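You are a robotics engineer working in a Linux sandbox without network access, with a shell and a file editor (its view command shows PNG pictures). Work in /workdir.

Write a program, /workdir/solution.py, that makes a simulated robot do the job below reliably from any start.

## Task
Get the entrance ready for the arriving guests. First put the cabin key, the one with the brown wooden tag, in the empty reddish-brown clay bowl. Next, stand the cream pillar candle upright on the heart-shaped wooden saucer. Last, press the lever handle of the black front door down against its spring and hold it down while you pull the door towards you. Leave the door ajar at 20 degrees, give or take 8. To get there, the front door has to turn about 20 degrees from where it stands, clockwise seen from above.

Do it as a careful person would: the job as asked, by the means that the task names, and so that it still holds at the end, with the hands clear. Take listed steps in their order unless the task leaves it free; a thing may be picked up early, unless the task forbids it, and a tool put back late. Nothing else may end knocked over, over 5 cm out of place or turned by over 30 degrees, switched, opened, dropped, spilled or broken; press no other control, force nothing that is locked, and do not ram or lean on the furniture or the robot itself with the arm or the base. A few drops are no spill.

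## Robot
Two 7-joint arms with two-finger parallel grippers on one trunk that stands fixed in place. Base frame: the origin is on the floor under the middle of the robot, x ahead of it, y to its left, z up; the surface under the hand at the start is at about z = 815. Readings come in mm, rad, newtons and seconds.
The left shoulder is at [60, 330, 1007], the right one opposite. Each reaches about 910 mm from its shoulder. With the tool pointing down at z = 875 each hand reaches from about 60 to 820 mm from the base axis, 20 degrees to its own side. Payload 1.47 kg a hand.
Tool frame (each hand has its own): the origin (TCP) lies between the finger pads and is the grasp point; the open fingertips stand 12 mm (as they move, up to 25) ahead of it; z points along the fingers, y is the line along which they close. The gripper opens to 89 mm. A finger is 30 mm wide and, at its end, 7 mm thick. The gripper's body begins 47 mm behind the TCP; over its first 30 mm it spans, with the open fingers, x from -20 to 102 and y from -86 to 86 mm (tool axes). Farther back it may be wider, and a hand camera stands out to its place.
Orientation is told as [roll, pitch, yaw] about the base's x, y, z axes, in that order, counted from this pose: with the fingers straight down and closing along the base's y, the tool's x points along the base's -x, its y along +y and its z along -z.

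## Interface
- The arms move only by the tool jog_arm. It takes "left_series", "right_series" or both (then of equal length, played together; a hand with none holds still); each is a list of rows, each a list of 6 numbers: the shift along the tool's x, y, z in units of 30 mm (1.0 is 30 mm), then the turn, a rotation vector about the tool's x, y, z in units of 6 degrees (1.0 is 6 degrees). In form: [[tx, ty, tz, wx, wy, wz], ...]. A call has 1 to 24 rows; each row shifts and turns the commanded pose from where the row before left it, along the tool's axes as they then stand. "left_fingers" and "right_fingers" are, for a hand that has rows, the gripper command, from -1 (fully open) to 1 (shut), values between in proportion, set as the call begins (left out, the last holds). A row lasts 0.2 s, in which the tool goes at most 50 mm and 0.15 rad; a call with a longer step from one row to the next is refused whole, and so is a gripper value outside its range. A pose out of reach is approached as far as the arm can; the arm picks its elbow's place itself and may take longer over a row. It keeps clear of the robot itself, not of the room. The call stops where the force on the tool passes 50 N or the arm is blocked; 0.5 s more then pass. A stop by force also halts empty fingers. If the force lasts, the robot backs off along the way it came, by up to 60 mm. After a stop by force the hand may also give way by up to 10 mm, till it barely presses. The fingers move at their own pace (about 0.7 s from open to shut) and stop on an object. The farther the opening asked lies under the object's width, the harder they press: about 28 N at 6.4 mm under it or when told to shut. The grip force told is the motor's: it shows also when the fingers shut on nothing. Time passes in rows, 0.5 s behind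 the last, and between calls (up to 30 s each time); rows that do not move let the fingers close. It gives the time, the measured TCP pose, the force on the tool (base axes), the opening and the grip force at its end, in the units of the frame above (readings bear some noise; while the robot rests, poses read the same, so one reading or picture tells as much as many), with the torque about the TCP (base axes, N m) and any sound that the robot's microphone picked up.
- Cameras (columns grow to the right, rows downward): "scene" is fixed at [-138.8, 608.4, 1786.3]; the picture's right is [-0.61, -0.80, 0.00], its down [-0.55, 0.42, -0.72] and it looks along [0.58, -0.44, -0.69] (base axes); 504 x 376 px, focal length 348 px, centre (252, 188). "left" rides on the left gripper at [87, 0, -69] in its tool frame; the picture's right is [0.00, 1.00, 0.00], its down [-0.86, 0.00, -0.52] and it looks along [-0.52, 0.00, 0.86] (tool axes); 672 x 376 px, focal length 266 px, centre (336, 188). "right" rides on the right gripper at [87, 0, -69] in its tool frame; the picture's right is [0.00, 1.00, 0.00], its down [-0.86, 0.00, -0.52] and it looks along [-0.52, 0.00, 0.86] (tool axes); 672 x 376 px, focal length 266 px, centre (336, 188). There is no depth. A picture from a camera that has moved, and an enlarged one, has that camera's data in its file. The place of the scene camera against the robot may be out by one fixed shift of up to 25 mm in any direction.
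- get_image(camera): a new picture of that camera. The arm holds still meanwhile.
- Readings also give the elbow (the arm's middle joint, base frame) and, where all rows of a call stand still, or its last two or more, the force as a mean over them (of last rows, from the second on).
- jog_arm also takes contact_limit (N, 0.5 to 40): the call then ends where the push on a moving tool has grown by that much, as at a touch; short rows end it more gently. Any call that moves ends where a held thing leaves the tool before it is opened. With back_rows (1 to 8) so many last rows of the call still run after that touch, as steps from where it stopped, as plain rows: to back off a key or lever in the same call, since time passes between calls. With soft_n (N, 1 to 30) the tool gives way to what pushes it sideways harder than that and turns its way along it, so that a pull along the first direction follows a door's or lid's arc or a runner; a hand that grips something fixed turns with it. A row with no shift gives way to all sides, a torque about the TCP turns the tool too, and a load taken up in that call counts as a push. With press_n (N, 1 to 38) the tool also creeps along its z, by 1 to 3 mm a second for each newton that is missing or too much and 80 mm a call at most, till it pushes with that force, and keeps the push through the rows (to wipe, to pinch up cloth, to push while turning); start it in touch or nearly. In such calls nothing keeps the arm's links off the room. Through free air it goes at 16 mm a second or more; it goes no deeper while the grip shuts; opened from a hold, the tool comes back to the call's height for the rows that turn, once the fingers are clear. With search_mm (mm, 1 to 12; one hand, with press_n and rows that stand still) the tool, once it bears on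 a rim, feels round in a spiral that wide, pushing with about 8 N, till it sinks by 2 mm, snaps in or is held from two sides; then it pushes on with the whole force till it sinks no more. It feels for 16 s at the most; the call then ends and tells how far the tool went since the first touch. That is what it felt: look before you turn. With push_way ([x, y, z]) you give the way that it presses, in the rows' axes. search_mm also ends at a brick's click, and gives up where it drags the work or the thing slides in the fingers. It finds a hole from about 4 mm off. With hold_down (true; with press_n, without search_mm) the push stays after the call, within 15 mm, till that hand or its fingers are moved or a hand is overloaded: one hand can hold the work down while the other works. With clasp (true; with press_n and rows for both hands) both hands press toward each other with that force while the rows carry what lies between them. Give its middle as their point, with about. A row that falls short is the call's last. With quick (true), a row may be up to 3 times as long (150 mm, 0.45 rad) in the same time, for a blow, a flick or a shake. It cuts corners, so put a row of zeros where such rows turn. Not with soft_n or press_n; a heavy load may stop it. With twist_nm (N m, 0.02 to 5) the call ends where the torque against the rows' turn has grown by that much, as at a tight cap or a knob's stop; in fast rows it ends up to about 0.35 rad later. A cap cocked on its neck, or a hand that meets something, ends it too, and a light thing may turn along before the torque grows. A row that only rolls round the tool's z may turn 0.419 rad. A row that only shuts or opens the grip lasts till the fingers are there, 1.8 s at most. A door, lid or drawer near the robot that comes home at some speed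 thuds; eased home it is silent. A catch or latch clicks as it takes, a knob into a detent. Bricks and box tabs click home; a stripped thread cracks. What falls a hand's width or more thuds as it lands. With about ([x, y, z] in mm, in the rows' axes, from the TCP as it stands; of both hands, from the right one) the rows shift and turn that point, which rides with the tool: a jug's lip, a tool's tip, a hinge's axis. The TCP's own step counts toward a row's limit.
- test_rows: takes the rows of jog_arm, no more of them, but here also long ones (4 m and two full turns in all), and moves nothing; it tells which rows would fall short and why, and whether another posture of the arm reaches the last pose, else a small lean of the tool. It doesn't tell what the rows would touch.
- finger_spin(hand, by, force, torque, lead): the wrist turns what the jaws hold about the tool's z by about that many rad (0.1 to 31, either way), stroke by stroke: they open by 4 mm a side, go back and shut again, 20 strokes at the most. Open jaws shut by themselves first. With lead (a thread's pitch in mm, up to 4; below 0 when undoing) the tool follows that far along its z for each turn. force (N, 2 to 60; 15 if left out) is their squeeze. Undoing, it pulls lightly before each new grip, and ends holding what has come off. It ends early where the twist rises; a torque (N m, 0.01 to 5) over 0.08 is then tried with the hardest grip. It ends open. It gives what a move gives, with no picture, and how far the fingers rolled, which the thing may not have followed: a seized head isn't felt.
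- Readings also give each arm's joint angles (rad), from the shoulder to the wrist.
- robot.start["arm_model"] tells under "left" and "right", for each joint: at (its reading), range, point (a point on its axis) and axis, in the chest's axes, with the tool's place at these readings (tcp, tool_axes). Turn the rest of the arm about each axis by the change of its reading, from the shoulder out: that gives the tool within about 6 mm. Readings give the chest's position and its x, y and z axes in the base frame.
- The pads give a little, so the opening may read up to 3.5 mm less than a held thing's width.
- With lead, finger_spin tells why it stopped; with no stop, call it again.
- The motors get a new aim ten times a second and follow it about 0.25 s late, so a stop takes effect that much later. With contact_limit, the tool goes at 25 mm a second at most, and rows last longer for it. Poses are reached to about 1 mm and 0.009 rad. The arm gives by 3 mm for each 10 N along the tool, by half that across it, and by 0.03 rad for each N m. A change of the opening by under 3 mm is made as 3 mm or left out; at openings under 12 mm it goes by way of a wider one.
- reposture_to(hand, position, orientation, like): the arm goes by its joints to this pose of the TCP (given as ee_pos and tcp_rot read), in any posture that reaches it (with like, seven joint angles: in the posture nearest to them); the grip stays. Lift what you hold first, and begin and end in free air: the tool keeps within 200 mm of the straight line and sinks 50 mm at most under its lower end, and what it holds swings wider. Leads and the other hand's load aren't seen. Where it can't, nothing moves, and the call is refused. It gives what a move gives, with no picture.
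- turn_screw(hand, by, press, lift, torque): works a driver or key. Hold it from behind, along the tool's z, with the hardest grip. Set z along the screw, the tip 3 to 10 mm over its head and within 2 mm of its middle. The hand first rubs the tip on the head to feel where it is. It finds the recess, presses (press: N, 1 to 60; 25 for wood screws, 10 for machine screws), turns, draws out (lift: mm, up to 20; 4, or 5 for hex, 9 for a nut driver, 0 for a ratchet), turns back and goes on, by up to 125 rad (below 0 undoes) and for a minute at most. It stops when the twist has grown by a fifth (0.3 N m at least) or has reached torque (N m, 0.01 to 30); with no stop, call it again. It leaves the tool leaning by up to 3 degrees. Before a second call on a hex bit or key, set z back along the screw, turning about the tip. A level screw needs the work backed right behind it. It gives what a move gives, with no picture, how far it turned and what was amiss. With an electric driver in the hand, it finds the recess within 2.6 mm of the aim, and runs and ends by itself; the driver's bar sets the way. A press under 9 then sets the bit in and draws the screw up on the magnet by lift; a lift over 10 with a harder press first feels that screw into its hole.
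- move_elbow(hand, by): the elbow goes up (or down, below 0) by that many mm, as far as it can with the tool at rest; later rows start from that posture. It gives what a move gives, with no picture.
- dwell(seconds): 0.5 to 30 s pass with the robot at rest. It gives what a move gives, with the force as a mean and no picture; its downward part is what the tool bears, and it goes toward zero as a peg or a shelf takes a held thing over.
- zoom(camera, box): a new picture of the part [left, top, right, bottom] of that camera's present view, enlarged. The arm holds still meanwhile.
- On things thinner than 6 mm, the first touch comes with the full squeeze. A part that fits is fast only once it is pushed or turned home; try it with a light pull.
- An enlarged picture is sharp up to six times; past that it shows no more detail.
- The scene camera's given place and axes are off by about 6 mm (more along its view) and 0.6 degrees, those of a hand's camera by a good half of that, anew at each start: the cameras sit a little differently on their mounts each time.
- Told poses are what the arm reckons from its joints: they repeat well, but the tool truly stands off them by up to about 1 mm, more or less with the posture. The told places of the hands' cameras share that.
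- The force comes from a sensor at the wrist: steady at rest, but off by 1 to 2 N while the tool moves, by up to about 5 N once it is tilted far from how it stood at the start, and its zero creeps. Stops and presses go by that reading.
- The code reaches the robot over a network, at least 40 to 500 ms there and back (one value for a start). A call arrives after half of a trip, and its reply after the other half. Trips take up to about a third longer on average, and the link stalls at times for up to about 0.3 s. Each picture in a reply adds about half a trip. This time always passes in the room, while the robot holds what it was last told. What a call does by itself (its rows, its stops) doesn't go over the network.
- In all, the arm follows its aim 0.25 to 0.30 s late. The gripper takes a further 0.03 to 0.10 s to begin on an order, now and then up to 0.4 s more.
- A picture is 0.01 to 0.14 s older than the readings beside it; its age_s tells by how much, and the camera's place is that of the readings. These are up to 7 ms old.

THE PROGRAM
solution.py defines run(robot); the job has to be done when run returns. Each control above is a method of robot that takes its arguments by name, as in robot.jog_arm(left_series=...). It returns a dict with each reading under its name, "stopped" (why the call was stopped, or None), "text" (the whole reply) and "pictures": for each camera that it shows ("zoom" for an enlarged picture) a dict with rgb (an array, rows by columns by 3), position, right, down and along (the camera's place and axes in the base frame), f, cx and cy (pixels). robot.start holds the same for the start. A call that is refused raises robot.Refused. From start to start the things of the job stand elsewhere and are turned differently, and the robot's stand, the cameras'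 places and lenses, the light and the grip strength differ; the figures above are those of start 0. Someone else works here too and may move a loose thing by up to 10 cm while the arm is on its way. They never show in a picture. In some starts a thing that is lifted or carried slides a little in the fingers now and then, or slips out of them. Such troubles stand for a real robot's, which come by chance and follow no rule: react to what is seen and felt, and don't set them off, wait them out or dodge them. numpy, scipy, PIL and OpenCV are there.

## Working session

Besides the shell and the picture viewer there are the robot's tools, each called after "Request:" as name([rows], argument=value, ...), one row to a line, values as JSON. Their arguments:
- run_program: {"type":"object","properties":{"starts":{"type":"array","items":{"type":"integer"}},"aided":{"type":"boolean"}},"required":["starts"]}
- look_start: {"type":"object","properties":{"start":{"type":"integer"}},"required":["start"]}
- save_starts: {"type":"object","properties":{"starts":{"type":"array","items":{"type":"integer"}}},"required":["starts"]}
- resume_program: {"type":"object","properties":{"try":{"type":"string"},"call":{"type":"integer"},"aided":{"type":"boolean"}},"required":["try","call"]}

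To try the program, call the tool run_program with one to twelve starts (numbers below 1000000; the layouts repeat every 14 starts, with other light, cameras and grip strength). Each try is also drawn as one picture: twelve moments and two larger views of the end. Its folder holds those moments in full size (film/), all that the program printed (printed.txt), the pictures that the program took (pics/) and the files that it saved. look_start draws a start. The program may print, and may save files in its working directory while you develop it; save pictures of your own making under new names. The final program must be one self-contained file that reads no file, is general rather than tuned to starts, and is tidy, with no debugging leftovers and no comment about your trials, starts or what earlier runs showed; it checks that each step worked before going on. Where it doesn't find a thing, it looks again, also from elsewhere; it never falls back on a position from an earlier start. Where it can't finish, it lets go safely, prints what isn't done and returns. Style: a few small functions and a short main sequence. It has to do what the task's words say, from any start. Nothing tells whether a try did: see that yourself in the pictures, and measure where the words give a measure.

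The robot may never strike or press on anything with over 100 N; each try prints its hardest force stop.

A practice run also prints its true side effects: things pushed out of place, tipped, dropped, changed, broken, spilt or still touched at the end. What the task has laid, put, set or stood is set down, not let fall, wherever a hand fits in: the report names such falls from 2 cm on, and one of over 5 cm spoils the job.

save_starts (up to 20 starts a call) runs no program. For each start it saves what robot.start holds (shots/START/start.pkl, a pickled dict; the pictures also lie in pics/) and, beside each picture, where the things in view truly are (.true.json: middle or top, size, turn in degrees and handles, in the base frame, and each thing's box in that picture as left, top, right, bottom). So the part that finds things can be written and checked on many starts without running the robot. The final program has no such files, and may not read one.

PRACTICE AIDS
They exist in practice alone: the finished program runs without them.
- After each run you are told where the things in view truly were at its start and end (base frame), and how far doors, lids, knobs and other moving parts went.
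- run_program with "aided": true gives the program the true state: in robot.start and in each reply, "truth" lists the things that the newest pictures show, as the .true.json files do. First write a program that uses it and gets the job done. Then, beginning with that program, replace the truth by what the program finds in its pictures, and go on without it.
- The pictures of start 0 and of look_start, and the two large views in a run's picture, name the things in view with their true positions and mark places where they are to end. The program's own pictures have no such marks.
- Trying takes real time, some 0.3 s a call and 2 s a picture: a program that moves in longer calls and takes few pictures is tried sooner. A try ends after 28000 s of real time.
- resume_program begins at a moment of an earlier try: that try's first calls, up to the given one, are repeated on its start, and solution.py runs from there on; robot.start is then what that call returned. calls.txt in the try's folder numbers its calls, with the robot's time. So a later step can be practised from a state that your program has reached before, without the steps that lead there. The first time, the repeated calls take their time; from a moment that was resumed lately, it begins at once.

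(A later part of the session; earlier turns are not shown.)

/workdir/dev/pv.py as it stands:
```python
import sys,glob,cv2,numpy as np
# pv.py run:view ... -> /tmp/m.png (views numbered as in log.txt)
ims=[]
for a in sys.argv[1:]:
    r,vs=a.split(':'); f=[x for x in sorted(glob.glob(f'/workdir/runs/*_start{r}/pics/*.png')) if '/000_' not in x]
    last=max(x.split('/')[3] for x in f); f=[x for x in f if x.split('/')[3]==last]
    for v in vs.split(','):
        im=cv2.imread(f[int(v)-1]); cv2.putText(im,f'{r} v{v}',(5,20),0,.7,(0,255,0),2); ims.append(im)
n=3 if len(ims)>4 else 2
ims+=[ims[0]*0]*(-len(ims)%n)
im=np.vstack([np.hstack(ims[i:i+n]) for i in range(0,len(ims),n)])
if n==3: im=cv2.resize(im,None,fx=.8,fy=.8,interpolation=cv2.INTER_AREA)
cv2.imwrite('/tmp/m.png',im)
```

Request:
run_program(starts=[160,161,162,163,164,165,166,167,168,169,170,171])

```text
start 160: the program ran to its end; ended at 176 s after 70 calls; force stops 0; side effects: none; picture: runs/018_start160/film.png
truly, at the start (base frame, mm): cabin key middle [394.0, -136.0, 822.0], turned 3.0 degrees; clay bowl top [430.0, -379.0, 819.0], turned 90.0 degrees; pillar candle middle [345.0, -239.0, 865.0], turned 174.0 degrees; heart saucer middle [448.0, -25.0, 821.0], turned -77.0 degrees; front door middle [722.0, 700.0, 999.0], turned to 0.0 degrees (shut 0.0, open 100.0); red wine bottle middle [620.0, -30.0, 1450.0], turned -94.0 degrees; red wine bottle middle [620.0, -120.0, 1450.0], turned -94.0 degrees; red wine bottle middle [620.0, -210.0, 1450.0], turned -102.0 degrees; wax firelighter middle [546.0, -324.0, 829.0], turned -89.0 degrees; clay bowl middle [430.0, -379.0, 843.0], turned 90.0 degrees; red wine bottle middle [620.0, -300.0, 1450.0], turned -96.0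 degrees; wax firelighter middle [580.0, -324.0, 829.0], turned -91.0 degrees
truly, at the end (base frame, mm): cabin key middle [429.0, -362.0, 854.0], turned 90.0 degrees; clay bowl top [429.0, -381.0, 819.0], turned 90.0 degrees; pillar candle middle [447.0, -25.0, 877.0], turned 173.0 degrees; heart saucer middle [449.0, -25.0, 821.0], turned -77.0 degrees; front door middle [587.0, 715.0, 999.0], turned to 20.0 degrees (shut 0.0, open 100.0); front door lever middle [488.0, 444.0, 1021.0], turned to -0.0 degrees (shut 0.0, open 40.0); clay bowl middle [429.0, -381.0, 843.0], turned 90.0 degrees; red wine bottle middle [620.0, -210.0, 1450.0], turned -102.0 degrees; red wine bottle middle [620.0, -120.0, 1450.0], turned -94.0 degrees; red wine bottle middle [620.0, -300.0, 1450.0], turned -96.0 degrees; wax firelighter middle [546.0, -324.0, 829.0], turned -89.0 degrees; red wine bottle middle [620.0, -30.0, 1450.0], turned -94.0 degrees; wax firelighter middle [580.0, -324.0, 829.0], turned -91.0 degrees; wax firelighter middle [545.0, -369.0, 829.0], turned -91.0 degrees; wax firelighter middle [581.0, -368.0, 829.0], turned -89.0 degrees; wax firelighter middle [616.0, -323.0, 829.0], turned -92.0 degrees
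truly, parts that move: front door turns from 0 (shut) to 100 (open) degrees: 0 at the start, 0 to 20 on the way, 20 at the end; front door lever turns from 0 (shut) to 40 (open) degrees: -0 at the start, -0 to 40 on the way, -0 at the end
The key is in the bowl, the candle on the saucer and the door ajar.

start 161: the program ran to its end; ended at 181 s after 74 calls; force stops 0; side effects: none; picture: runs/018_start161/film.png
truly, at the start (base frame, mm): cabin key middle [394.0, -245.0, 822.0], turned 63.0 degrees; clay bowl top [382.0, -438.0, 819.0], turned 161.0 degrees; pillar candle middle [494.0, -257.0, 865.0], turned 44.0 degrees; heart saucer middle [385.0, -27.0, 821.0], turned 50.0 degrees; front door middle [722.0, 700.0, 999.0], turned to 0.0 degrees (shut 0.0, open 100.0); red wine bottle middle [620.0, -120.0, 1450.0], turned -94.0 degrees; red wine bottle middle [620.0, -210.0, 1450.0], turned -102.0 degrees; red wine bottle middle [620.0, -30.0, 1450.0], turned -94.0 degrees; red wine bottle middle [620.0, -300.0, 1450.0], turned -96.0 degrees; wax firelighter middle [580.0, -295.0, 829.0], turned -89.0 degrees; clay bowl middle [382.0, -438.0, 843.0], turned 161.0 degrees; wax firelighter middle [614.0, -295.0, 829.0], turned -91.0 degrees; wax firelighter middle [579.0, -340.0, 829.0], turned -91.0 degrees
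truly, at the end (base frame, mm): cabin key middle [380.0, -423.0, 854.0], turned 90.0 degrees; clay bowl top [381.0, -441.0, 819.0], turned 161.0 degrees; pillar candle middle [383.0, -27.0, 877.0], turned 41.0 degrees; heart saucer middle [385.0, -27.0, 821.0], turned 50.0 degrees; front door middle [587.0, 715.0, 999.0], turned to 20.0 degrees (shut 0.0, open 100.0); front door lever middle [488.0, 444.0, 1021.0], turned to -0.0 degrees (shut 0.0, open 40.0); red wine bottle middle [620.0, -210.0, 1450.0], turned -102.0 degrees; red wine bottle middle [620.0, -120.0, 1450.0], turned -94.0 degrees; red wine bottle middle [620.0, -300.0, 1450.0], turned -96.0 degrees; wax firelighter middle [580.0, -295.0, 829.0], turned -89.0 degrees; red wine bottle middle [620.0, -30.0, 1450.0], turned -94.0 degrees; clay bowl middle [381.0, -441.0, 843.0], turned 161.0 degrees; wax firelighter middle [579.0, -340.0, 829.0], turned -91.0 degrees; wax firelighter middle [614.0, -295.0, 829.0], turned -91.0 degrees; wax firelighter middle [615.0, -339.0, 829.0], turned -89.0 degrees; wax firelighter middle [580.0, -384.0, 829.0], turned -89.0 degrees
truly, parts that move: front door turns from 0 (shut) to 100 (open) degrees: 0 at the start, 0 to 20 on the way, 20 at the end; front door lever turns from 0 (shut) to 40 (open) degrees: -0 at the start, -0 to 40 on the way, -0 at the end
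Attempt given up: the key slipped out
The key is in the bowl, the candle on the saucer and the door ajar.

start 162: the program ran to its end; ended at 162 s after 69 calls; force stops 0; side effects: none; picture: runs/018_start162/film.png
truly, at the start (base frame, mm): cabin key middle [375.0, -256.0, 822.0], turned -159.0 degrees; clay bowl top [371.0, -415.0, 819.0], turned 95.0 degrees; pillar candle middle [495.0, -268.0, 865.0], turned 131.0 degrees; heart saucer middle [424.0, -88.0, 821.0], turned 17.0 degrees; front door middle [722.0, 650.0, 999.0], turned to 0.0 degrees (shut 0.0, open 100.0); red wine bottle middle [620.0, -80.0, 1450.0], turned -94.0 degrees; clay bowl middle [371.0, -415.0, 843.0], turned 95.0 degrees; wax firelighter middle [546.0, -384.0, 829.0], turned -89.0 degrees; front door lever middle [722.0, 362.0, 1021.0], turned to -0.0 degrees (shut 0.0, open 40.0)
truly, at the end (base frame, mm): cabin key middle [371.0, -399.0, 854.0], turned 90.0 degrees; clay bowl top [370.0, -418.0, 819.0], turned 96.0 degrees; pillar candle middle [422.0, -87.0, 877.0], turned 132.0 degrees; heart saucer middle [424.0, -88.0, 821.0], turned 17.0 degrees; front door middle [585.0, 666.0, 999.0], turned to 20.2 degrees (shut 0.0, open 100.0); front door lever middle [486.0, 395.0, 1021.0], turned to -0.0 degrees (shut 0.0, open 40.0); red wine bottle middle [620.0, -80.0, 1450.0], turned -94.0 degrees; clay bowl middle [370.0, -418.0, 843.0], turned 96.0 degrees; wax firelighter middle [546.0, -384.0, 829.0], turned -89.0 degrees; wax firelighter middle [580.0, -384.0, 829.0], turned -91.0 degrees; wax firelighter middle [545.0, -428.0, 829.0], turned -91.0 degrees; wax firelighter middle [616.0, -383.0, 829.0], turned -92.0 degrees
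truly, parts that move: front door turns from 0 (shut) to 100 (open) degrees: 0 at the start, 0 to 20.2 on the way, 20.2 at the end; front door lever turns from 0 (shut) to 40 (open) degrees: -0 at the start, -0 to 40 on the way, -0 at the end
The key is in the bowl, the candle on the saucer and the door ajar.

start 163: the program ran to its end; ended at 200 s after 99 calls; force stops 0; side effects: none; picture: runs/018_start163/film.png
truly, at the start (base frame, mm): cabin key middle [430.0, -318.0, 822.0], turned 90.0 degrees; clay bowl top [480.0, -468.0, 819.0], turned 90.0 degrees; pillar candle middle [528.0, -322.0, 865.0], turned -153.0 degrees; heart saucer middle [533.0, -139.0, 821.0], turned 14.0 degrees; front door middle [772.0, 650.0, 999.0], turned to 0.0 degrees (shut 0.0, open 100.0); red wine bottle middle [670.0, -169.0, 1450.0], turned -94.0 degrees; red wine bottle middle [670.0, -80.0, 1450.0], turned -94.0 degrees; red wine bottle middle [671.0, -259.0, 1450.0], turned -102.0 degrees; red wine bottle middle [670.0, -350.0, 1450.0], turned -96.0 degrees
truly, at the end (base frame, mm): cabin key middle [480.0, -447.0, 854.0], turned 92.0 degrees; clay bowl top [480.0, -468.0, 819.0], turned 90.0 degrees; pillar candle middle [533.0, -138.0, 877.0], turned -157.0 degrees; heart saucer middle [534.0, -138.0, 821.0], turned 14.0 degrees; front door middle [605.0, 676.0, 999.0], turned to 24.8 degrees (shut 0.0, open 100.0); front door lever middle [484.0, 414.0, 1021.0], turned to -0.0 degrees (shut 0.0, open 40.0); red wine bottle middle [670.0, -169.0, 1450.0], turned -94.0 degrees; red wine bottle middle [671.0, -259.0, 1450.0], turned -102.0 degrees; red wine bottle middle [670.0, -80.0, 1450.0], turned -94.0 degrees; clay bowl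 middle [480.0, -468.0, 843.0], turned 90.0 degrees; red wine bottle middle [670.0, -350.0, 1450.0], turned -96.0 degrees
truly, parts that move: front door turns from 0 (shut) to 100 (open) degrees: 0 at the start, 0 to 24.8 on the way, 24.8 at the end; front door lever turns from 0 (shut) to 40 (open) degrees: -0 at the start, -0 to 40 on the way, -0 at the end
Attempt given up: the candle slipped out
Attempt given up: the lever slipped out
Attempt given up: cannot see how far the door is open
The key is in the bowl, the candle on the saucer and the door ajar.

start 164: the program ran to its end; ended at 127 s after 56 calls; force stops 0; side effects: none; picture: runs/018_start164/film.png
truly, at the start (base frame, mm): cabin key middle [407.0, -264.0, 822.0], turned -170.0 degrees; clay bowl top [386.0, -381.0, 819.0], turned 170.0 degrees; pillar candle middle [369.0, -119.0, 865.0], turned 133.0 degrees; heart saucer middle [492.0, -122.0, 821.0], turned -93.0 degrees; front door middle [722.0, 650.0, 999.0], turned to 0.0 degrees (shut 0.0, open 100.0); red wine bottle middle [620.0, -169.0, 1450.0], turned -94.0 degrees; red wine bottle middle [620.0, -80.0, 1450.0], turned -94.0 degrees; clay bowl middle [386.0, -381.0, 843.0], turned 170.0 degrees; front door lever middle [722.0, 362.0, 1021.0], turned to -0.0 degrees (shut 0.0, open 40.0)
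truly, at the end (base frame, mm): cabin key middle [385.0, -365.0, 854.0], turned 88.0 degrees; clay bowl top [385.0, -383.0, 819.0], turned 171.0 degrees; pillar candle middle [495.0, -122.0, 877.0], turned 133.0 degrees; heart saucer middle [492.0, -121.0, 821.0], turned -93.0 degrees; front door middle [585.0, 666.0, 999.0], turned to 20.2 degrees (shut 0.0, open 100.0); front door lever middle [486.0, 395.0, 1021.0], turned to -0.0 degrees (shut 0.0, open 40.0); clay bowl middle [385.0, -383.0, 843.0], turned 171.0 degrees; red wine bottle middle [620.0, -169.0, 1450.0], turned -94.0 degrees; red wine bottle middle [620.0, -80.0, 1450.0], turned -94.0 degrees; wax firelighter middle [546.0, -371.0, 829.0], turned -89.0 degrees; wax firelighter middle [580.0, -371.0, 829.0], turned -91.0 degrees; wax firelighter middle [616.0, -370.0, 829.0], turned -92.0 degrees; wax firelighter middle [581.0, -414.0, 829.0], turned -89.0 degrees
truly, parts that move: front door turns from 0 (shut) to 100 (open) degrees: 0 at the start, 0 to 20.2 on the way, 20.2 at the end; front door lever turns from 0 (shut) to 40 (open) degrees: -0 at the start, -0 to 40 on the way, -0 at the end
The key is in the bowl, the candle on the saucer and the door ajar.

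start 165: the program ran to its end; ended at 133 s after 63 calls; force stops 0; side effects: none; picture: runs/018_start165/film.png
truly, at the start (base frame, mm): cabin key middle [444.0, -126.0, 822.0], turned 167.0 degrees; clay bowl top [452.0, -381.0, 819.0], turned -88.0 degrees; pillar candle middle [495.0, -239.0, 865.0], turned 111.0 degrees; heart saucer middle [500.0, -3.0, 821.0], turned 11.0 degrees; front door middle [772.0, 750.0, 999.0], turned to 0.0 degrees (shut 0.0, open 100.0); red wine bottle middle [670.0, -69.0, 1450.0], turned -94.0 degrees; red wine bottle middle [671.0, -159.0, 1450.0], turned -102.0 degrees; red wine bottle middle [670.0, 20.0, 1450.0], turned -94.0 degrees; red wine bottle middle [670.0, -250.0, 1450.0], turned -96.0 degrees; white wine bottle middle [671.0, -360.0, 1450.0], turned -85.0 degrees
truly, at the end (base frame, mm): cabin key middle [451.0, -365.0, 853.0], turned 88.0 degrees; clay bowl top [452.0, -382.0, 819.0], turned -88.0 degrees; pillar candle middle [500.0, -1.0, 877.0], turned 111.0 degrees; heart saucer middle [500.0, -3.0, 821.0], turned 11.0 degrees; front door middle [638.0, 765.0, 999.0], turned to 19.8 degrees (shut 0.0, open 100.0); front door lever middle [540.0, 494.0, 1021.0], turned to -0.0 degrees (shut 0.0, open 40.0); clay bowl middle [452.0, -382.0, 843.0], turned -88.0 degrees; red wine bottle middle [671.0, -159.0, 1450.0], turned -102.0 degrees; red wine bottle middle [670.0, -250.0, 1450.0], turned -96.0 degrees; wax firelighter middle [596.0, -316.0, 829.0], turned -89.0 degrees; red wine bottle middle [670.0, -69.0, 1450.0], turned -94.0 degrees; wax firelighter middle [595.0, -360.0, 829.0], turned -91.0 degrees; wax firelighter middle [630.0, -316.0, 829.0], turned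 -91.0 degrees; white wine bottle middle [671.0, -360.0, 1450.0], turned -85.0 degrees; wax firelighter middle [631.0, -359.0, 829.0], turned -89.0 degrees; wax firelighter middle [596.0, -405.0, 829.0], turned -89.0 degrees
truly, parts that move: front door turns from 0 (shut) to 100 (open) degrees: 0 at the start, 0 to 19.8 on the way, 19.8 at the end; front door lever turns from 0 (shut) to 40 (open) degrees: -0 at the start, -0 to 38 on the way, -0 at the end
The key is in the bowl, the candle on the saucer and the door ajar.

start 166: the program ran to its end; ended at 166 s after 64 calls; force stops 0; side effects: none; picture: runs/018_start166/film.png
truly, at the start (base frame, mm): cabin key middle [365.0, -118.0, 822.0], turned -117.0 degrees; clay bowl top [430.0, -395.0, 819.0], turned 90.0 degrees; pillar candle middle [403.0, -251.0, 865.0], turned -89.0 degrees; heart saucer middle [468.0, -46.0, 821.0], turned -91.0 degrees; front door middle [722.0, 700.0, 999.0], turned to 0.0 degrees (shut 0.0, open 100.0); red wine bottle middle [620.0, -120.0, 1450.0], turned -94.0 degrees; red wine bottle middle [620.0, -30.0, 1450.0], turned -94.0 degrees; red wine bottle middle [620.0, -210.0, 1450.0], turned -102.0 degrees; red wine bottle middle [620.0, -300.0, 1450.0], turned -96.0 degrees; clay bowl middle [430.0, -395.0, 843.0], turned 90.0 degrees; wax firelighter middle [546.0, -340.0, 829.0], turned -89.0 degrees; wax firelighter middle [580.0, -340.0, 829.0], turned -91.0 degrees
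truly, at the end (base frame, mm): cabin key middle [436.0, -375.0, 854.0], turned 93.0 degrees; clay bowl top [430.0, -395.0, 819.0], turned 90.0 degrees; pillar candle middle [468.0, -48.0, 877.0], turned -89.0 degrees; heart saucer middle [468.0, -46.0, 821.0], turned -91.0 degrees; front door middle [585.0, 716.0, 999.0], turned to 20.2 degrees (shut 0.0, open 100.0); front door lever middle [486.0, 445.0, 1021.0], turned to -0.0 degrees (shut 0.0, open 40.0); clay bowl middle [430.0, -395.0, 843.0], turned 90.0 degrees; red wine bottle middle [620.0, -30.0, 1450.0], turned -94.0 degrees; wax firelighter middle [545.0, -385.0, 829.0], turned -91.0 degrees; firelighter tin middle [580.0, -385.0, 830.0], turned -90.0 degrees
truly, parts that move: front door turns from 0 (shut) to 100 (open) degrees: 0 at the start, 0 to 20.2 on the way, 20.2 at the end; front door lever turns from 0 (shut) to 40 (open) degrees: -0 at the start, -0 to 40 on the way, -0 at the end
The key is in the bowl, the candle on the saucer and the door ajar.

start 167: the program ran to its end; ended at 142 s after 59 calls; force stops 0; side effects: none; picture: runs/018_start167/film.png
truly, at the start (base frame, mm): cabin key middle [382.0, -217.0, 822.0], turned -148.0 degrees; clay bowl top [389.0, -400.0, 819.0], turned 90.0 degrees; pillar candle middle [505.0, -75.0, 865.0], turned 12.0 degrees; heart saucer middle [378.0, -88.0, 821.0], turned -148.0 degrees; front door middle [722.0, 650.0, 999.0], turned to 0.0 degrees (shut 0.0, open 100.0); red wine bottle middle [620.0, -170.0, 1450.0], turned -94.0 degrees; red wine bottle middle [620.0, -80.0, 1450.0], turned -94.0 degrees; wax firelighter middle [505.0, -345.0, 829.0], turned -89.0 degrees; clay bowl middle [389.0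, -400.0, 843.0], turned 90.0 degrees; wax firelighter middle [539.0, -345.0, 829.0], turned -91.0 degrees; red wine bottle middle [620.0, -260.0, 1450.0], turned -102.0 degrees; wax firelighter middle [504.0, -390.0, 829.0], turned -91.0 degrees; wax firelighter middle [575.0, -344.0, 829.0], turned -92.0 degrees; wax firelighter middle [540.0, -389.0, 829.0], turned -89.0 degrees; firelighter tin middle [539.0, -390.0, 830.0], turned -90.0 degrees; red wine bottle middle [620.0, -350.0, 1450.0], turned -96.0 degrees
truly, at the end (base frame, mm): cabin key middle [389.0, -383.0, 854.0], turned 91.0 degrees; clay bowl top [388.0, -401.0, 819.0], turned 91.0 degrees; pillar candle middle [379.0, -86.0, 877.0], turned 13.0 degrees; heart saucer middle [379.0, -88.0, 821.0], turned -148.0 degrees; front door middle [588.0, 665.0, 999.0], turned to 19.8 degrees (shut 0.0, open 100.0); front door lever middle [490.0, 394.0, 1021.0], turned to -0.0 degrees (shut 0.0, open 40.0); red wine bottle middle [620.0, -170.0, 1450.0], turned -94.0 degrees; red wine bottle middle [620.0, -260.0, 1450.0], turned -102.0 degrees; clay bowl middle [388.0, -401.0, 843.0], turned 91.0 degrees; red wine bottle middle [620.0, -80.0, 1450.0], turned -94.0 degrees; wax firelighter middle [505.0, -345.0, 829.0], turned -89.0 degrees; wax firelighter middle [539.0, -345.0, 829.0], turned -91.0 degrees; wax firelighter middle [504.0, -390.0, 829.0], turned -91.0 degrees; red wine bottle middle [620.0, -350.0, 1450.0], turned -96.0 degrees; wax firelighter middle [575.0, -344.0, 829.0], turned -92.0 degrees; wax firelighter middle [540.0, -389.0, 829.0], turned -89.0 degrees
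truly, parts that move: front door turns from 0 (shut) to 100 (open) degrees: 0 at the start, 0 to 19.8 on the way, 19.8 at the end; front door lever turns from 0 (shut) to 40 (open) degrees: -0 at the start, -0 to 40 on the way, -0 at the end
The key is in the bowl, the candle on the saucer and the door ajar.

start 168: the program ran to its end; ended at 128 s after 55 calls; force stops 0; side effects: none; picture: runs/018_start168/film.png
truly, at the start (base frame, mm): cabin key middle [367.0, -211.0, 822.0], turned -39.0 degrees; clay bowl top [389.0, -350.0, 819.0], turned 90.0 degrees; pillar candle middle [498.0, -136.0, 865.0], turned 104.0 degrees; heart saucer middle [394.0, -50.0, 821.0], turned 90.0 degrees; front door middle [722.0, 700.0, 999.0], turned to 0.0 degrees (shut 0.0, open 100.0); red wine bottle middle [620.0, -30.0, 1450.0], turned -94.0 degrees; red wine bottle middle [620.0, -119.0, 1450.0], turned -94.0 degrees; red wine bottle middle [621.0, -210.0, 1450.0], turned -102.0 degrees; red wine bottle middle [620.0, -300.0, 1450.0], turned -96.0 degrees; front door lever middle [722.0, 412.0, 1021.0], turned to -0.0 degrees (shut 0.0, open 40.0)
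truly, at the end (base frame, mm): cabin key middle [389.0, -334.0, 853.0], turned 91.0 degrees; clay bowl top [389.0, -350.0, 819.0], turned 90.0 degrees; pillar candle middle [394.0, -50.0, 877.0], turned 103.0 degrees; heart saucer middle [394.0, -49.0, 821.0], turned 90.0 degrees; front door middle [584.0, 716.0, 999.0], turned to 20.3 degrees (shut 0.0, open 100.0); front door lever middle [485.0, 445.0, 1021.0], turned to -0.0 degrees (shut 0.0, open 40.0); clay bowl middle [389.0, -350.0, 843.0], turned 90.0 degrees; wax firelighter middle [505.0, -295.0, 829.0], turned -89.0 degrees; red wine bottle middle [621.0, -210.0, 1450.0], turned -102.0 degrees; red wine bottle middle [620.0, -119.0, 1450.0], turned -94.0 degrees; wax firelighter middle [539.0, -295.0, 829.0], turned -91.0 degrees; wax firelighter middle [504.0, -340.0, 829.0], turned -91.0 degrees; red wine bottle middle [620.0, -300.0, 1450.0], turned -96.0 degrees; wax firelighter middle [540.0, -338.0, 829.0], turned -89.0 degrees; wax firelighter middle [575.0, -294.0, 829.0], turned -92.0 degrees; firelighter tin middle [539.0, -340.0, 830.0], turned -90.0 degrees
truly, parts that move: front door turns from 0 (shut) to 100 (open) degrees: 0 at the start, 0 to 20.3 on the way, 20.3 at the end; front door lever turns from 0 (shut) to 40 (open) degrees: -0 at the start, -0 to 38.5 on the way, -0 at the end
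The key is in the bowl, the candle on the saucer and the door ajar.

start 169: the program ran to its end; ended at 169 s after 63 calls; force stops 0; side effects: none; picture: runs/018_start169/film.png
truly, at the start (base frame, mm): cabin key middle [365.0, -210.0, 822.0], turned 132.0 degrees; clay bowl top [430.0, -393.0, 819.0], turned 90.0 degrees; pillar candle middle [490.0, -257.0, 865.0], turned 10.0 degrees; heart saucer middle [400.0, -61.0, 821.0], turned 127.0 degrees; front door middle [722.0, 700.0, 999.0], turned to 0.0 degrees (shut 0.0, open 100.0); red wine bottle middle [620.0, -119.0, 1450.0], turned -94.0 degrees; red wine bottle middle [620.0, -30.0, 1450.0], turned -94.0 degrees; front door lever middle [722.0, 412.0, 1021.0], turned to -0.0 degrees (shut 0.0, open 40.0); red wine bottle middle [621.0, -210.0, 1450.0], turned -102.0 degrees; clay bowl middle [430.0, -393.0, 843.0], turned 90.0 degrees; wax firelighter middle [546.0, -338.0, 829.0], turned -89.0 degrees; wax firelighter middle [580.0, -338.0, 829.0], turned -91.0 degrees; wax firelighter middle [545.0, -382.0, 829.0], turned -91.0 degrees; red wine bottle middle [620.0, -300.0, 1450.0], turned -96.0 degrees; wax firelighter middle [616.0, -337.0, 829.0], turned -92.0 degrees
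truly, at the end (base frame, mm): cabin key middle [438.0, -375.0, 855.0], turned 93.0 degrees; clay bowl top [431.0, -395.0, 819.0], turned 90.0 degrees; pillar candle middle [398.0, -55.0, 877.0], turned 10.0 degrees; heart saucer middle [401.0, -61.0, 821.0], turned 127.0 degrees; front door middle [584.0, 716.0, 999.0], turned to 20.3 degrees (shut 0.0, open 100.0); front door lever middle [484.0, 445.0, 1021.0], turned to -0.0 degrees (shut 0.0, open 40.0); red wine bottle middle [621.0, -210.0, 1450.0], turned -102.0 degrees; red wine bottle middle [620.0, -119.0, 1450.0], turned -94.0 degrees; clay bowl middle [431.0, -395.0, 843.0], turned 90.0 degrees; red wine bottle middle [620.0, -300.0, 1450.0], turned -96.0 degrees; wax firelighter middle [546.0, -338.0, 829.0], turned -89.0 degrees; red wine bottle middle [620.0, -30.0, 1450.0], turned -94.0 degrees; wax firelighter middle [580.0, -338.0, 829.0], turned -91.0 degrees; wax firelighter middle [545.0, -382.0, 829.0], turned -91.0 degrees; wax firelighter middle [581.0, -381.0, 829.0], turned -89.0 degrees; wax firelighter middle [616.0, -337.0, 829.0], turned -92.0 degrees
truly, parts that move: front door turns from 0 (shut) to 100 (open) degrees: 0 at the start, 0 to 20.3 on the way, 20.3 at the end; front door lever turns from 0 (shut) to 40 (open) degrees: -0 at the start, -0 to 38.5 on the way, -0 at the end
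The key is in the bowl, the candle on the saucer and the door ajar.

start 170: the program ran to its end; ended at 167 s after 75 calls; force stops 0; side effects: none; picture: runs/018_start170/film.png
truly, at the start (base frame, mm): cabin key middle [380.0, -221.0, 822.0], turned 90.0 degrees; clay bowl top [430.0, -371.0, 819.0], turned 90.0 degrees; pillar candle middle [466.0, -233.0, 865.0], turned -111.0 degrees; heart saucer middle [387.0, -41.0, 821.0], turned -57.0 degrees; front door middle [722.0, 750.0, 999.0], turned to 0.0 degrees (shut 0.0, open 100.0); red wine bottle middle [620.0, -70.0, 1450.0], turned -94.0 degrees; red wine bottle middle [620.0, -160.0, 1450.0], turned -102.0 degrees; red wine bottle middle [620.0, 20.0, 1450.0], turned -94.0 degrees; red wine bottle middle [620.0, -250.0, 1450.0], turned -96.0 degrees; clay bowl middle [430.0, -371.0, 843.0], turned 90.0 degrees; wax firelighter middle [546.0, -316.0, 829.0], turned -89.0 degrees; wax firelighter middle [580.0, -316.0, 829.0], turned -91.0 degrees; wax firelighter middle [545.0, -361.0, 829.0], turned -91.0 degrees; wax firelighter middle [616.0, -315.0, 829.0], turned -92.0 degrees
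truly, at the end (base frame, mm): cabin key middle [430.0, -352.0, 854.0], turned 92.0 degrees; clay bowl top [430.0, -372.0, 819.0], turned 90.0 degrees; pillar candle middle [388.0, -39.0, 877.0], turned -109.0 degrees; heart saucer middle [387.0, -41.0, 821.0], turned -57.0 degrees; front door middle [587.0, 765.0, 999.0], turned to 19.9 degrees (shut 0.0, open 100.0); front door lever middle [489.0, 494.0, 1021.0], turned to -0.0 degrees (shut 0.0, open 40.0); clay bowl middle [430.0, -372.0, 843.0], turned 90.0 degrees; red wine bottle middle [620.0, -160.0, 1450.0], turned -102.0 degrees; red wine bottle middle [620.0, -70.0, 1450.0], turned -94.0 degrees; wax firelighter middle [546.0, -316.0, 829.0], turned -89.0 degrees; wax firelighter middle [580.0, -316.0, 829.0], turned -91.0 degrees; wax firelighter middle [545.0, -361.0, 829.0], turned -91.0 degrees; red wine bottle middle [620.0, 20.0, 1450.0], turned -94.0 degrees; wax firelighter middle [581.0, -360.0, 829.0], turned -89.0 degrees; wax firelighter middle [616.0, -315.0, 829.0], turned -92.0 degrees; firelighter tin middle [580.0, -361.0, 830.0], turned -90.0 degrees
truly, parts that move: front door turns from 0 (shut) to 100 (open) degrees: 0 at the start, 0 to 19.9 on the way, 19.9 at the end; front door lever turns from 0 (shut) to 40 (open) degrees: -0 at the start, -0 to 40 on the way, -0 at the end
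The key is in the bowl, the candle on the saucer and the door ajar.

start 171: the program ran to its end; ended at 128 s after 55 calls; force stops 0; side effects: none; picture: runs/018_start171/film.png
truly, at the start (base frame, mm): cabin key middle [380.0, -156.0, 822.0], turned 90.0 degrees; clay bowl top [430.0, -306.0, 819.0], turned 90.0 degrees; pillar candle middle [497.0, -142.0, 865.0], turned 94.0 degrees; heart saucer middle [489.0, -23.0, 821.0], turned 64.0 degrees; front door middle [722.0, 700.0, 999.0], turned to 0.0 degrees (shut 0.0, open 100.0); red wine bottle middle [620.0, -30.0, 1450.0], turned -94.0 degrees; red wine bottle middle [620.0, -119.0, 1450.0], turned -94.0 degrees; clay bowl middle [430.0, -306.0, 843.0], turned 90.0 degrees; red wine bottle middle [621.0, -210.0, 1450.0], turned -102.0 degrees; wax firelighter middle [546.0, -251.0, 829.0], turned -89.0 degrees
truly, at the end (base frame, mm): cabin key middle [425.0, -288.0, 854.0], turned 85.0 degrees; clay bowl top [430.0, -307.0, 819.0], turned 89.0 degrees; pillar candle middle [486.0, -24.0, 877.0], turned 94.0 degrees; heart saucer middle [489.0, -23.0, 821.0], turned 64.0 degrees; front door middle [586.0, 716.0, 999.0], turned to 20.1 degrees (shut 0.0, open 100.0); front door lever middle [487.0, 445.0, 1021.0], turned to -0.0 degrees (shut 0.0, open 40.0); clay bowl middle [430.0, -307.0, 843.0], turned 89.0 degrees; wax firelighter middle [546.0, -251.0, 829.0], turned -89.0 degrees; red wine bottle middle [621.0, -210.0, 1450.0], turned -102.0 degrees; red wine bottle middle [620.0, -119.0, 1450.0], turned -94.0 degrees; wax firelighter middle [545.0, -295.0, 829.0], turned -91.0 degrees; wax firelighter middle [580.0, -251.0, 829.0], turned -91.0 degrees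; red wine bottle middle [620.0, -300.0, 1450.0], turned -96.0 degrees; wax firelighter middle [546.0, -340.0, 829.0], turned -89.0 degrees; wax firelighter middle [581.0, -294.0, 829.0], turned -89.0 degrees; red wine bottle middle [620.0, -30.0, 1450.0], turned -94.0 degrees
truly, parts that move: front door turns from 0 (shut) to 100 (open) degrees: 0 at the start, 0 to 20.1 on the way, 20.1 at the end; front door lever turns from 0 (shut) to 40 (open) degrees: -0 at the start, -0 to 40 on the way, -0 at the end
The key is in the bowl, the candle on the saucer and the door ajar.
```

```bash
cd /workdir && grep -n "find_door" runs/018_start163/log.txt | head -1; cut -c1-220 runs/018_start163/log.txt | awk '/find_door/{p=1} p'; tail -32 runs/018_start163/calls.txt | cut -c1-150 | head -5
```

```text
118:167.1 find_door/set_door_ajar [ 400.  350. 1150.] w30.1 g0 F[ 0. -0. -0.] 
167.1 find_door/set_door_ajar [ 400.  350. 1150.] w30.1 g0 F[ 0. -0. -0.] 
169.3 find_door/set_door_ajar [ 409.  580. 1150.] w30.1 g0 F[ 1. -0. -0.] 
   v31 door r100 [ 752.3  320.1 1020.4    1.6] 0.92
   v31 door r20 [ 753.1  319.9 1020.4    1.8] 0.92
174.3 grip_lever/turn_door [ 641.  398. 1096.] w54.9 g0 F[ 1. -0. -0.] 
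179.3 grip_lever/turn_door [ 694.  397. 1021.] w54.9 g0 F[ 0.  0. -0.] 
181.4 grip/grip_lever [ 694.  397. 1021.] w15.5 g23 F[1. 0. 2.] 
184.8 turn_door/set_door_ajar [696. 385. 980.] w18.0 g23 F[ 1.  6. 15.] 
186.5 turn_door/set_door_ajar [695. 379. 971.] w16.4 g23 F[ 2.  8. 19.] 
191.8 turn_door/set_door_ajar [470. 426. 966.] w9.3 g21 F[ 4.  7. 10.] 
FAILED the lever slipped out
193.9 grip/leave_lever [472. 431. 973.] w54.9 g0 F[ 2.  2. 10.] 
196.3 draw_back/leave_lever [ 420.  509. 1041.] w54.9 g0 F[ 1. -0.  0.]  | heard: thud
   v32 door r15 [ 350.7  431.4 1020.2  -34.7] 0.27
197.9 draw_back/door_angle [ 405.  536. 1066.] w54.9 g0 F[ 1. -0. -0.] 
   v33 door r15 [ 575.6  318.4 1016.3  -13.6] 0.40
199.6 draw_back/door_angle [ 391.  564. 1091.] w54.9 g0 F[ 1.  0. -0.] 
   v34 door r15 [ 456.3  365.  1024.6  -22.7] 0.54
door angle 24.0
68 138.3 s jog_arm
69 138.4 s get_image
70 140.7 s jog_arm
71 142.3 s jog_arm
72 145.6 s jog_arm
```

View /workdir/runs/018_start163/film.png

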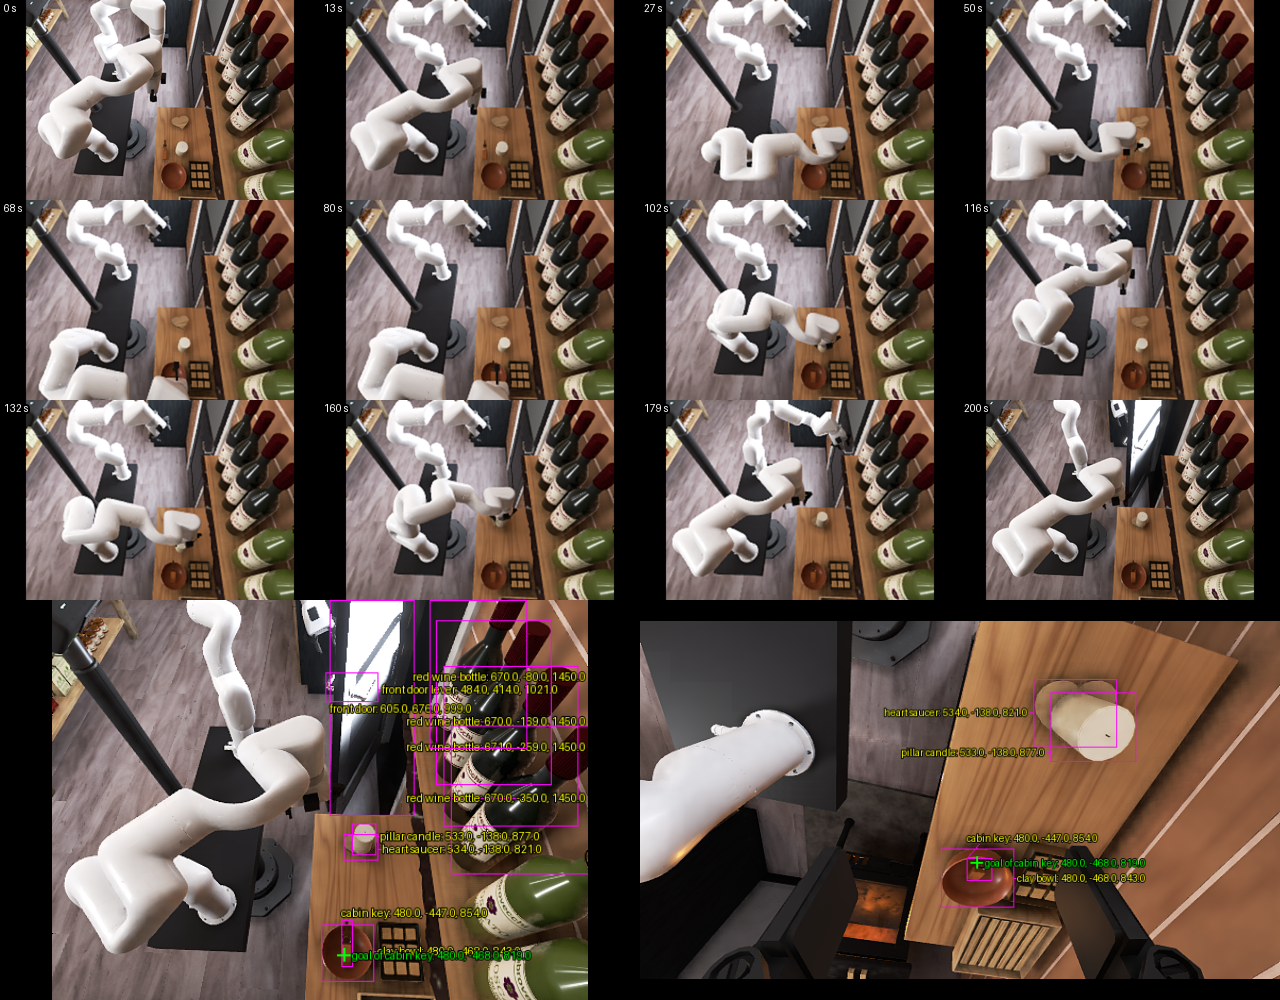

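```bash
cd /workdir && for f in runs/01[2348]_*/log.txt; do n=$(echo $f | cut -d/ -f2); y=$(grep "door r20" $f | tail -1 | tr -d '[]' | awk '{print $7}'); echo -n "$n yaw $y "; grep -E "grip/grip_lever|[0-9] turn_door" $f | head -6 | sed -E 's/.* w([0-9.]+) g([0-9]+) F\[([^]]*)\].*(heard: [a-z]*)?/\1 (\3)/' | tr -d '.' | sed -E 's/^([0-9]+)([0-9]) /\1.\2 /; s/ +/ /g' | tr '\n' ' '; grep "grip/grip_lever" $f | head -1 | grep -o " g[0-9]*" | tail -1; done 2>/dev/null | grep "(" | cut -c1-170; python3 dev/pv.py 163:31,32,33,34
```

```text
012_start101 yaw -0.2 15.5 (0 0 3) 15.5 (0 6 5) 15.9 ( 2 11 10) 15.9 ( 8 16 5) 15.5 ( 6 14 -0) 15.5 ( 5 11 1)  g28
012_start103 yaw -0.5 15.7 (0 1 2) 16.8 (0 7 9) 16.8 ( 2 13 11) 16.8 ( 7 14 4) 15.7 ( 5 11 3) 15.7 (4 7 2)  g28
012_start104 yaw  012_start105 yaw -0. 15.5 (2 1 2) 16.4 ( 0 4 12) 16.1 ( 1 7 17) 16.1 ( 6 11 14) 15.5 ( 5 11 3) 15.5 ( 6 11 0)  g28
012_start107 yaw 0. 15.7 ( 0 -0 2) 17.6 ( 2 8 12) 16.7 ( 2 11 14) 16.5 ( 8 14 7) 15.7 ( 8 15 2) 15.7 ( 9 14 0)  g21
012_start109 yaw 0.3 15.6 (-3 -1 -0) 17.2 (-0 7 3) 17.2 ( 2 14 5) 16.4 (10 18 -0) 16.0 ( 6 10 -0) 16.0 ( 4 5 -0)  g28
013_start113 yaw 0.1 15.7 (2 1 2) 16.0 (0 3 7) 16.0 ( 1 5 11) 16.0 (4 8 6) 15.7 (3 7 2) 15.7 (2 6 0)  g28
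013_start116 yaw -0.2 15.6 (3 0 1) 15.6 ( 1 7 10) 16.0 ( 1 13 17) 16.0 ( 7 16 15) 15.6 ( 6 16 3) 15.6 ( 6 12 0)  g22
013_start118 yaw 0.1 15.6 ( 2 -1 2) 16.0 (1 4 4) 16.4 (2 9 5) 16.4 ( 9 17 -0) 15.6 ( 8 15 -0) 15.6 ( 9 16 -0)  g28
013_start120 yaw -0.1 15.7 (1 0 3) 17.9 ( 1 8 10) 17.6 ( 2 13 14) 17.6 (10 18 6) 16.0 ( 9 20 2) 15.7 (10 20 0)  g25
013_start122 yaw -0.3 15.6 ( 3 -0 2) 16.0 (1 4 7) 16.0 ( 1 7 10) 16.4 ( 6 11 4) 15.6 ( 5 10 2) 15.6 ( 6 10 1)  g28
013_start124 yaw 0.1 15.6 (3 0 2) 16.8 ( 1 6 11) 16.1 ( 0 9 15) 16.3 ( 6 13 10) 15.6 ( 7 14 3) 15.6 ( 8 16 0)  g21
013_start125 yaw  014_start104 yaw 0.4 15.5 (0 0 3) 16.4 ( 1 7 10) 16.4 ( 1 12 14) 16.4 (11 21 4) 15.5 (10 22 1) 15.5 (10 18 -0)  g28
014_start125 yaw 1.2 15.7 (3 1 2) 16.3 ( 0 6 10) 16.3 ( 1 11 15) 16.3 (11 22 8) 15.7 (10 19 0) 16.0 ( 7 12 -0)  g28
014_start126 yaw -0.1 15.7 (-0 1 3) 17.3 ( 1 8 12) 16.5 ( 3 12 14) 16.5 ( 9 15 6) 15.7 ( 7 16 3) 15.7 ( 6 14 3)  g28
014_start127 yaw -0.5 15.6 ( 0 -0 0) 16.1 ( 1 10 1) 16.3 ( 2 17 0) 16.3 (12 23 -4) 16.1 ( 6 11 0) 15.6 (2 2 0)  g28
014_start128 yaw -1.2 15.5 (2 0 3) 16.0 (1 7 5) 16.8 ( 1 13 5) 16.8 ( 8 16 0) 15.5 (5 9 1) 15.5 (2 3 4)  g28
014_start129 yaw  014_start131 yaw -0.4 15.6 (-1 1 2) 16.3 ( 0 10 11) 16.3 ( 0 16 14) 16.3 ( 8 20 8) 15.6 ( 6 16 4) 15.6 ( 6 13 2)  g28
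014_start133 yaw 1. 15.6 (1 1 2) 16.8 ( 1 7 12) 16.4 ( 2 10 18) 16.4 (10 20 13) 15.6 (12 25 2) 15.6 (13 27 0)  g28
014_start135 yaw 0.2 15.6 (-4 0 0) 16.8 (-6 8 2) 17.2 (-2 16 4) 16.4 (11 22 -2) 15.9 ( 8 15 0) 15.6 (4 7 0)  g28
014_start137 yaw 1.4 15.7 (-3 0 1) 17.7 (-1 11 3) 17.7 ( 2 19 4) 16.8 (12 24 0) 16.8 ( 7 16 0) 15.9 ( 6 10 0)  g28
018_start160 yaw 0. 15.7 (-0 1 2) 16.0 (1 6 4) 16.0 ( 2 11 6) 16.3 ( 9 18 0) 15.7 ( 6 14 1) 15.7 (3 7 1)  g28
018_start161 yaw 0.1 15.6 ( 0 -0 2) 16.3 (1 8 8) 16.3 ( 2 15 10) 16.0 ( 9 18 6) 15.6 ( 6 14 0) 15.6 ( 5 8 -0)  g22
018_start162 yaw 0. 15.7 (2 1 3) 16.0 (1 5 9) 16.4 ( 1 8 13) 16.4 ( 8 13 8) 15.7 ( 8 16 1) 15.7 ( 7 14 2)  g28
018_start163 yaw 1.8 15.5 (1 0 2) 18.0 ( 1 6 15) 16.4 ( 2 8 19) 9.3 ( 4 7 10)  g23
018_start164 yaw 0.2 15.6 (1 1 2) 16.3 (0 6 6) 16.3 (2 9 8) 16.3 ( 8 16 1) 15.6 ( 8 16 0) 15.6 ( 7 13 0)  g23
018_start165 yaw 0. 15.6 (-3 2 0) 17.9 (-1 12 1) 17.6 ( 3 20 0) 16.8 ( 8 17 1) 15.6 (1 3 0) 15.6 ( -3 -10 0)  g29
018_start166 yaw -0.2 15.7 (3 1 2) 15.7 (2 6 4) 15.9 ( 2 11 6) 16.5 ( 9 17 1) 15.7 ( 7 16 0) 15.7 ( 6 11 0)  g26
018_start167 yaw -0.3 15.6 (-2 0 0) 17.2 (-1 9 4) 16.4 ( 0 14 5) 16.0 ( 7 13 2) 15.6 (5 9 0) 15.6 (3 4 0)  g21
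018_start168 yaw 0.4 15.5 (0 1 2) 17.3 (1 8 5) 17.6 ( 2 12 6) 16.9 ( 9 19 -0) 15.8 ( 7 13 -0) 15.5 (6 9 0)  g25
018_start169 yaw 0.6 15.6 (2 1 2) 17.9 ( 1 7 11) 17.2 ( 1 11 14) 16.8 ( 9 18 3) 16.1 (11 20 0) 16.1 (12 21 0)  g28
018_start170 yaw 0.1 15.6 (1 0 0) 16.0 (1 6 5) 16.3 ( 2 11 7) 16.0 ( 9 17 0) 15.6 ( 6 15 0) 15.6 ( 6 13 0)  g28
018_start171 yaw -0.2 15.6 ( 2 -0 2) 15.6 (-1 2 6) 16.0 ( 1 5 10) 16.0 (5 9 6) 15.6 (3 8 1) 15.6 (2 4 0)  g28
```

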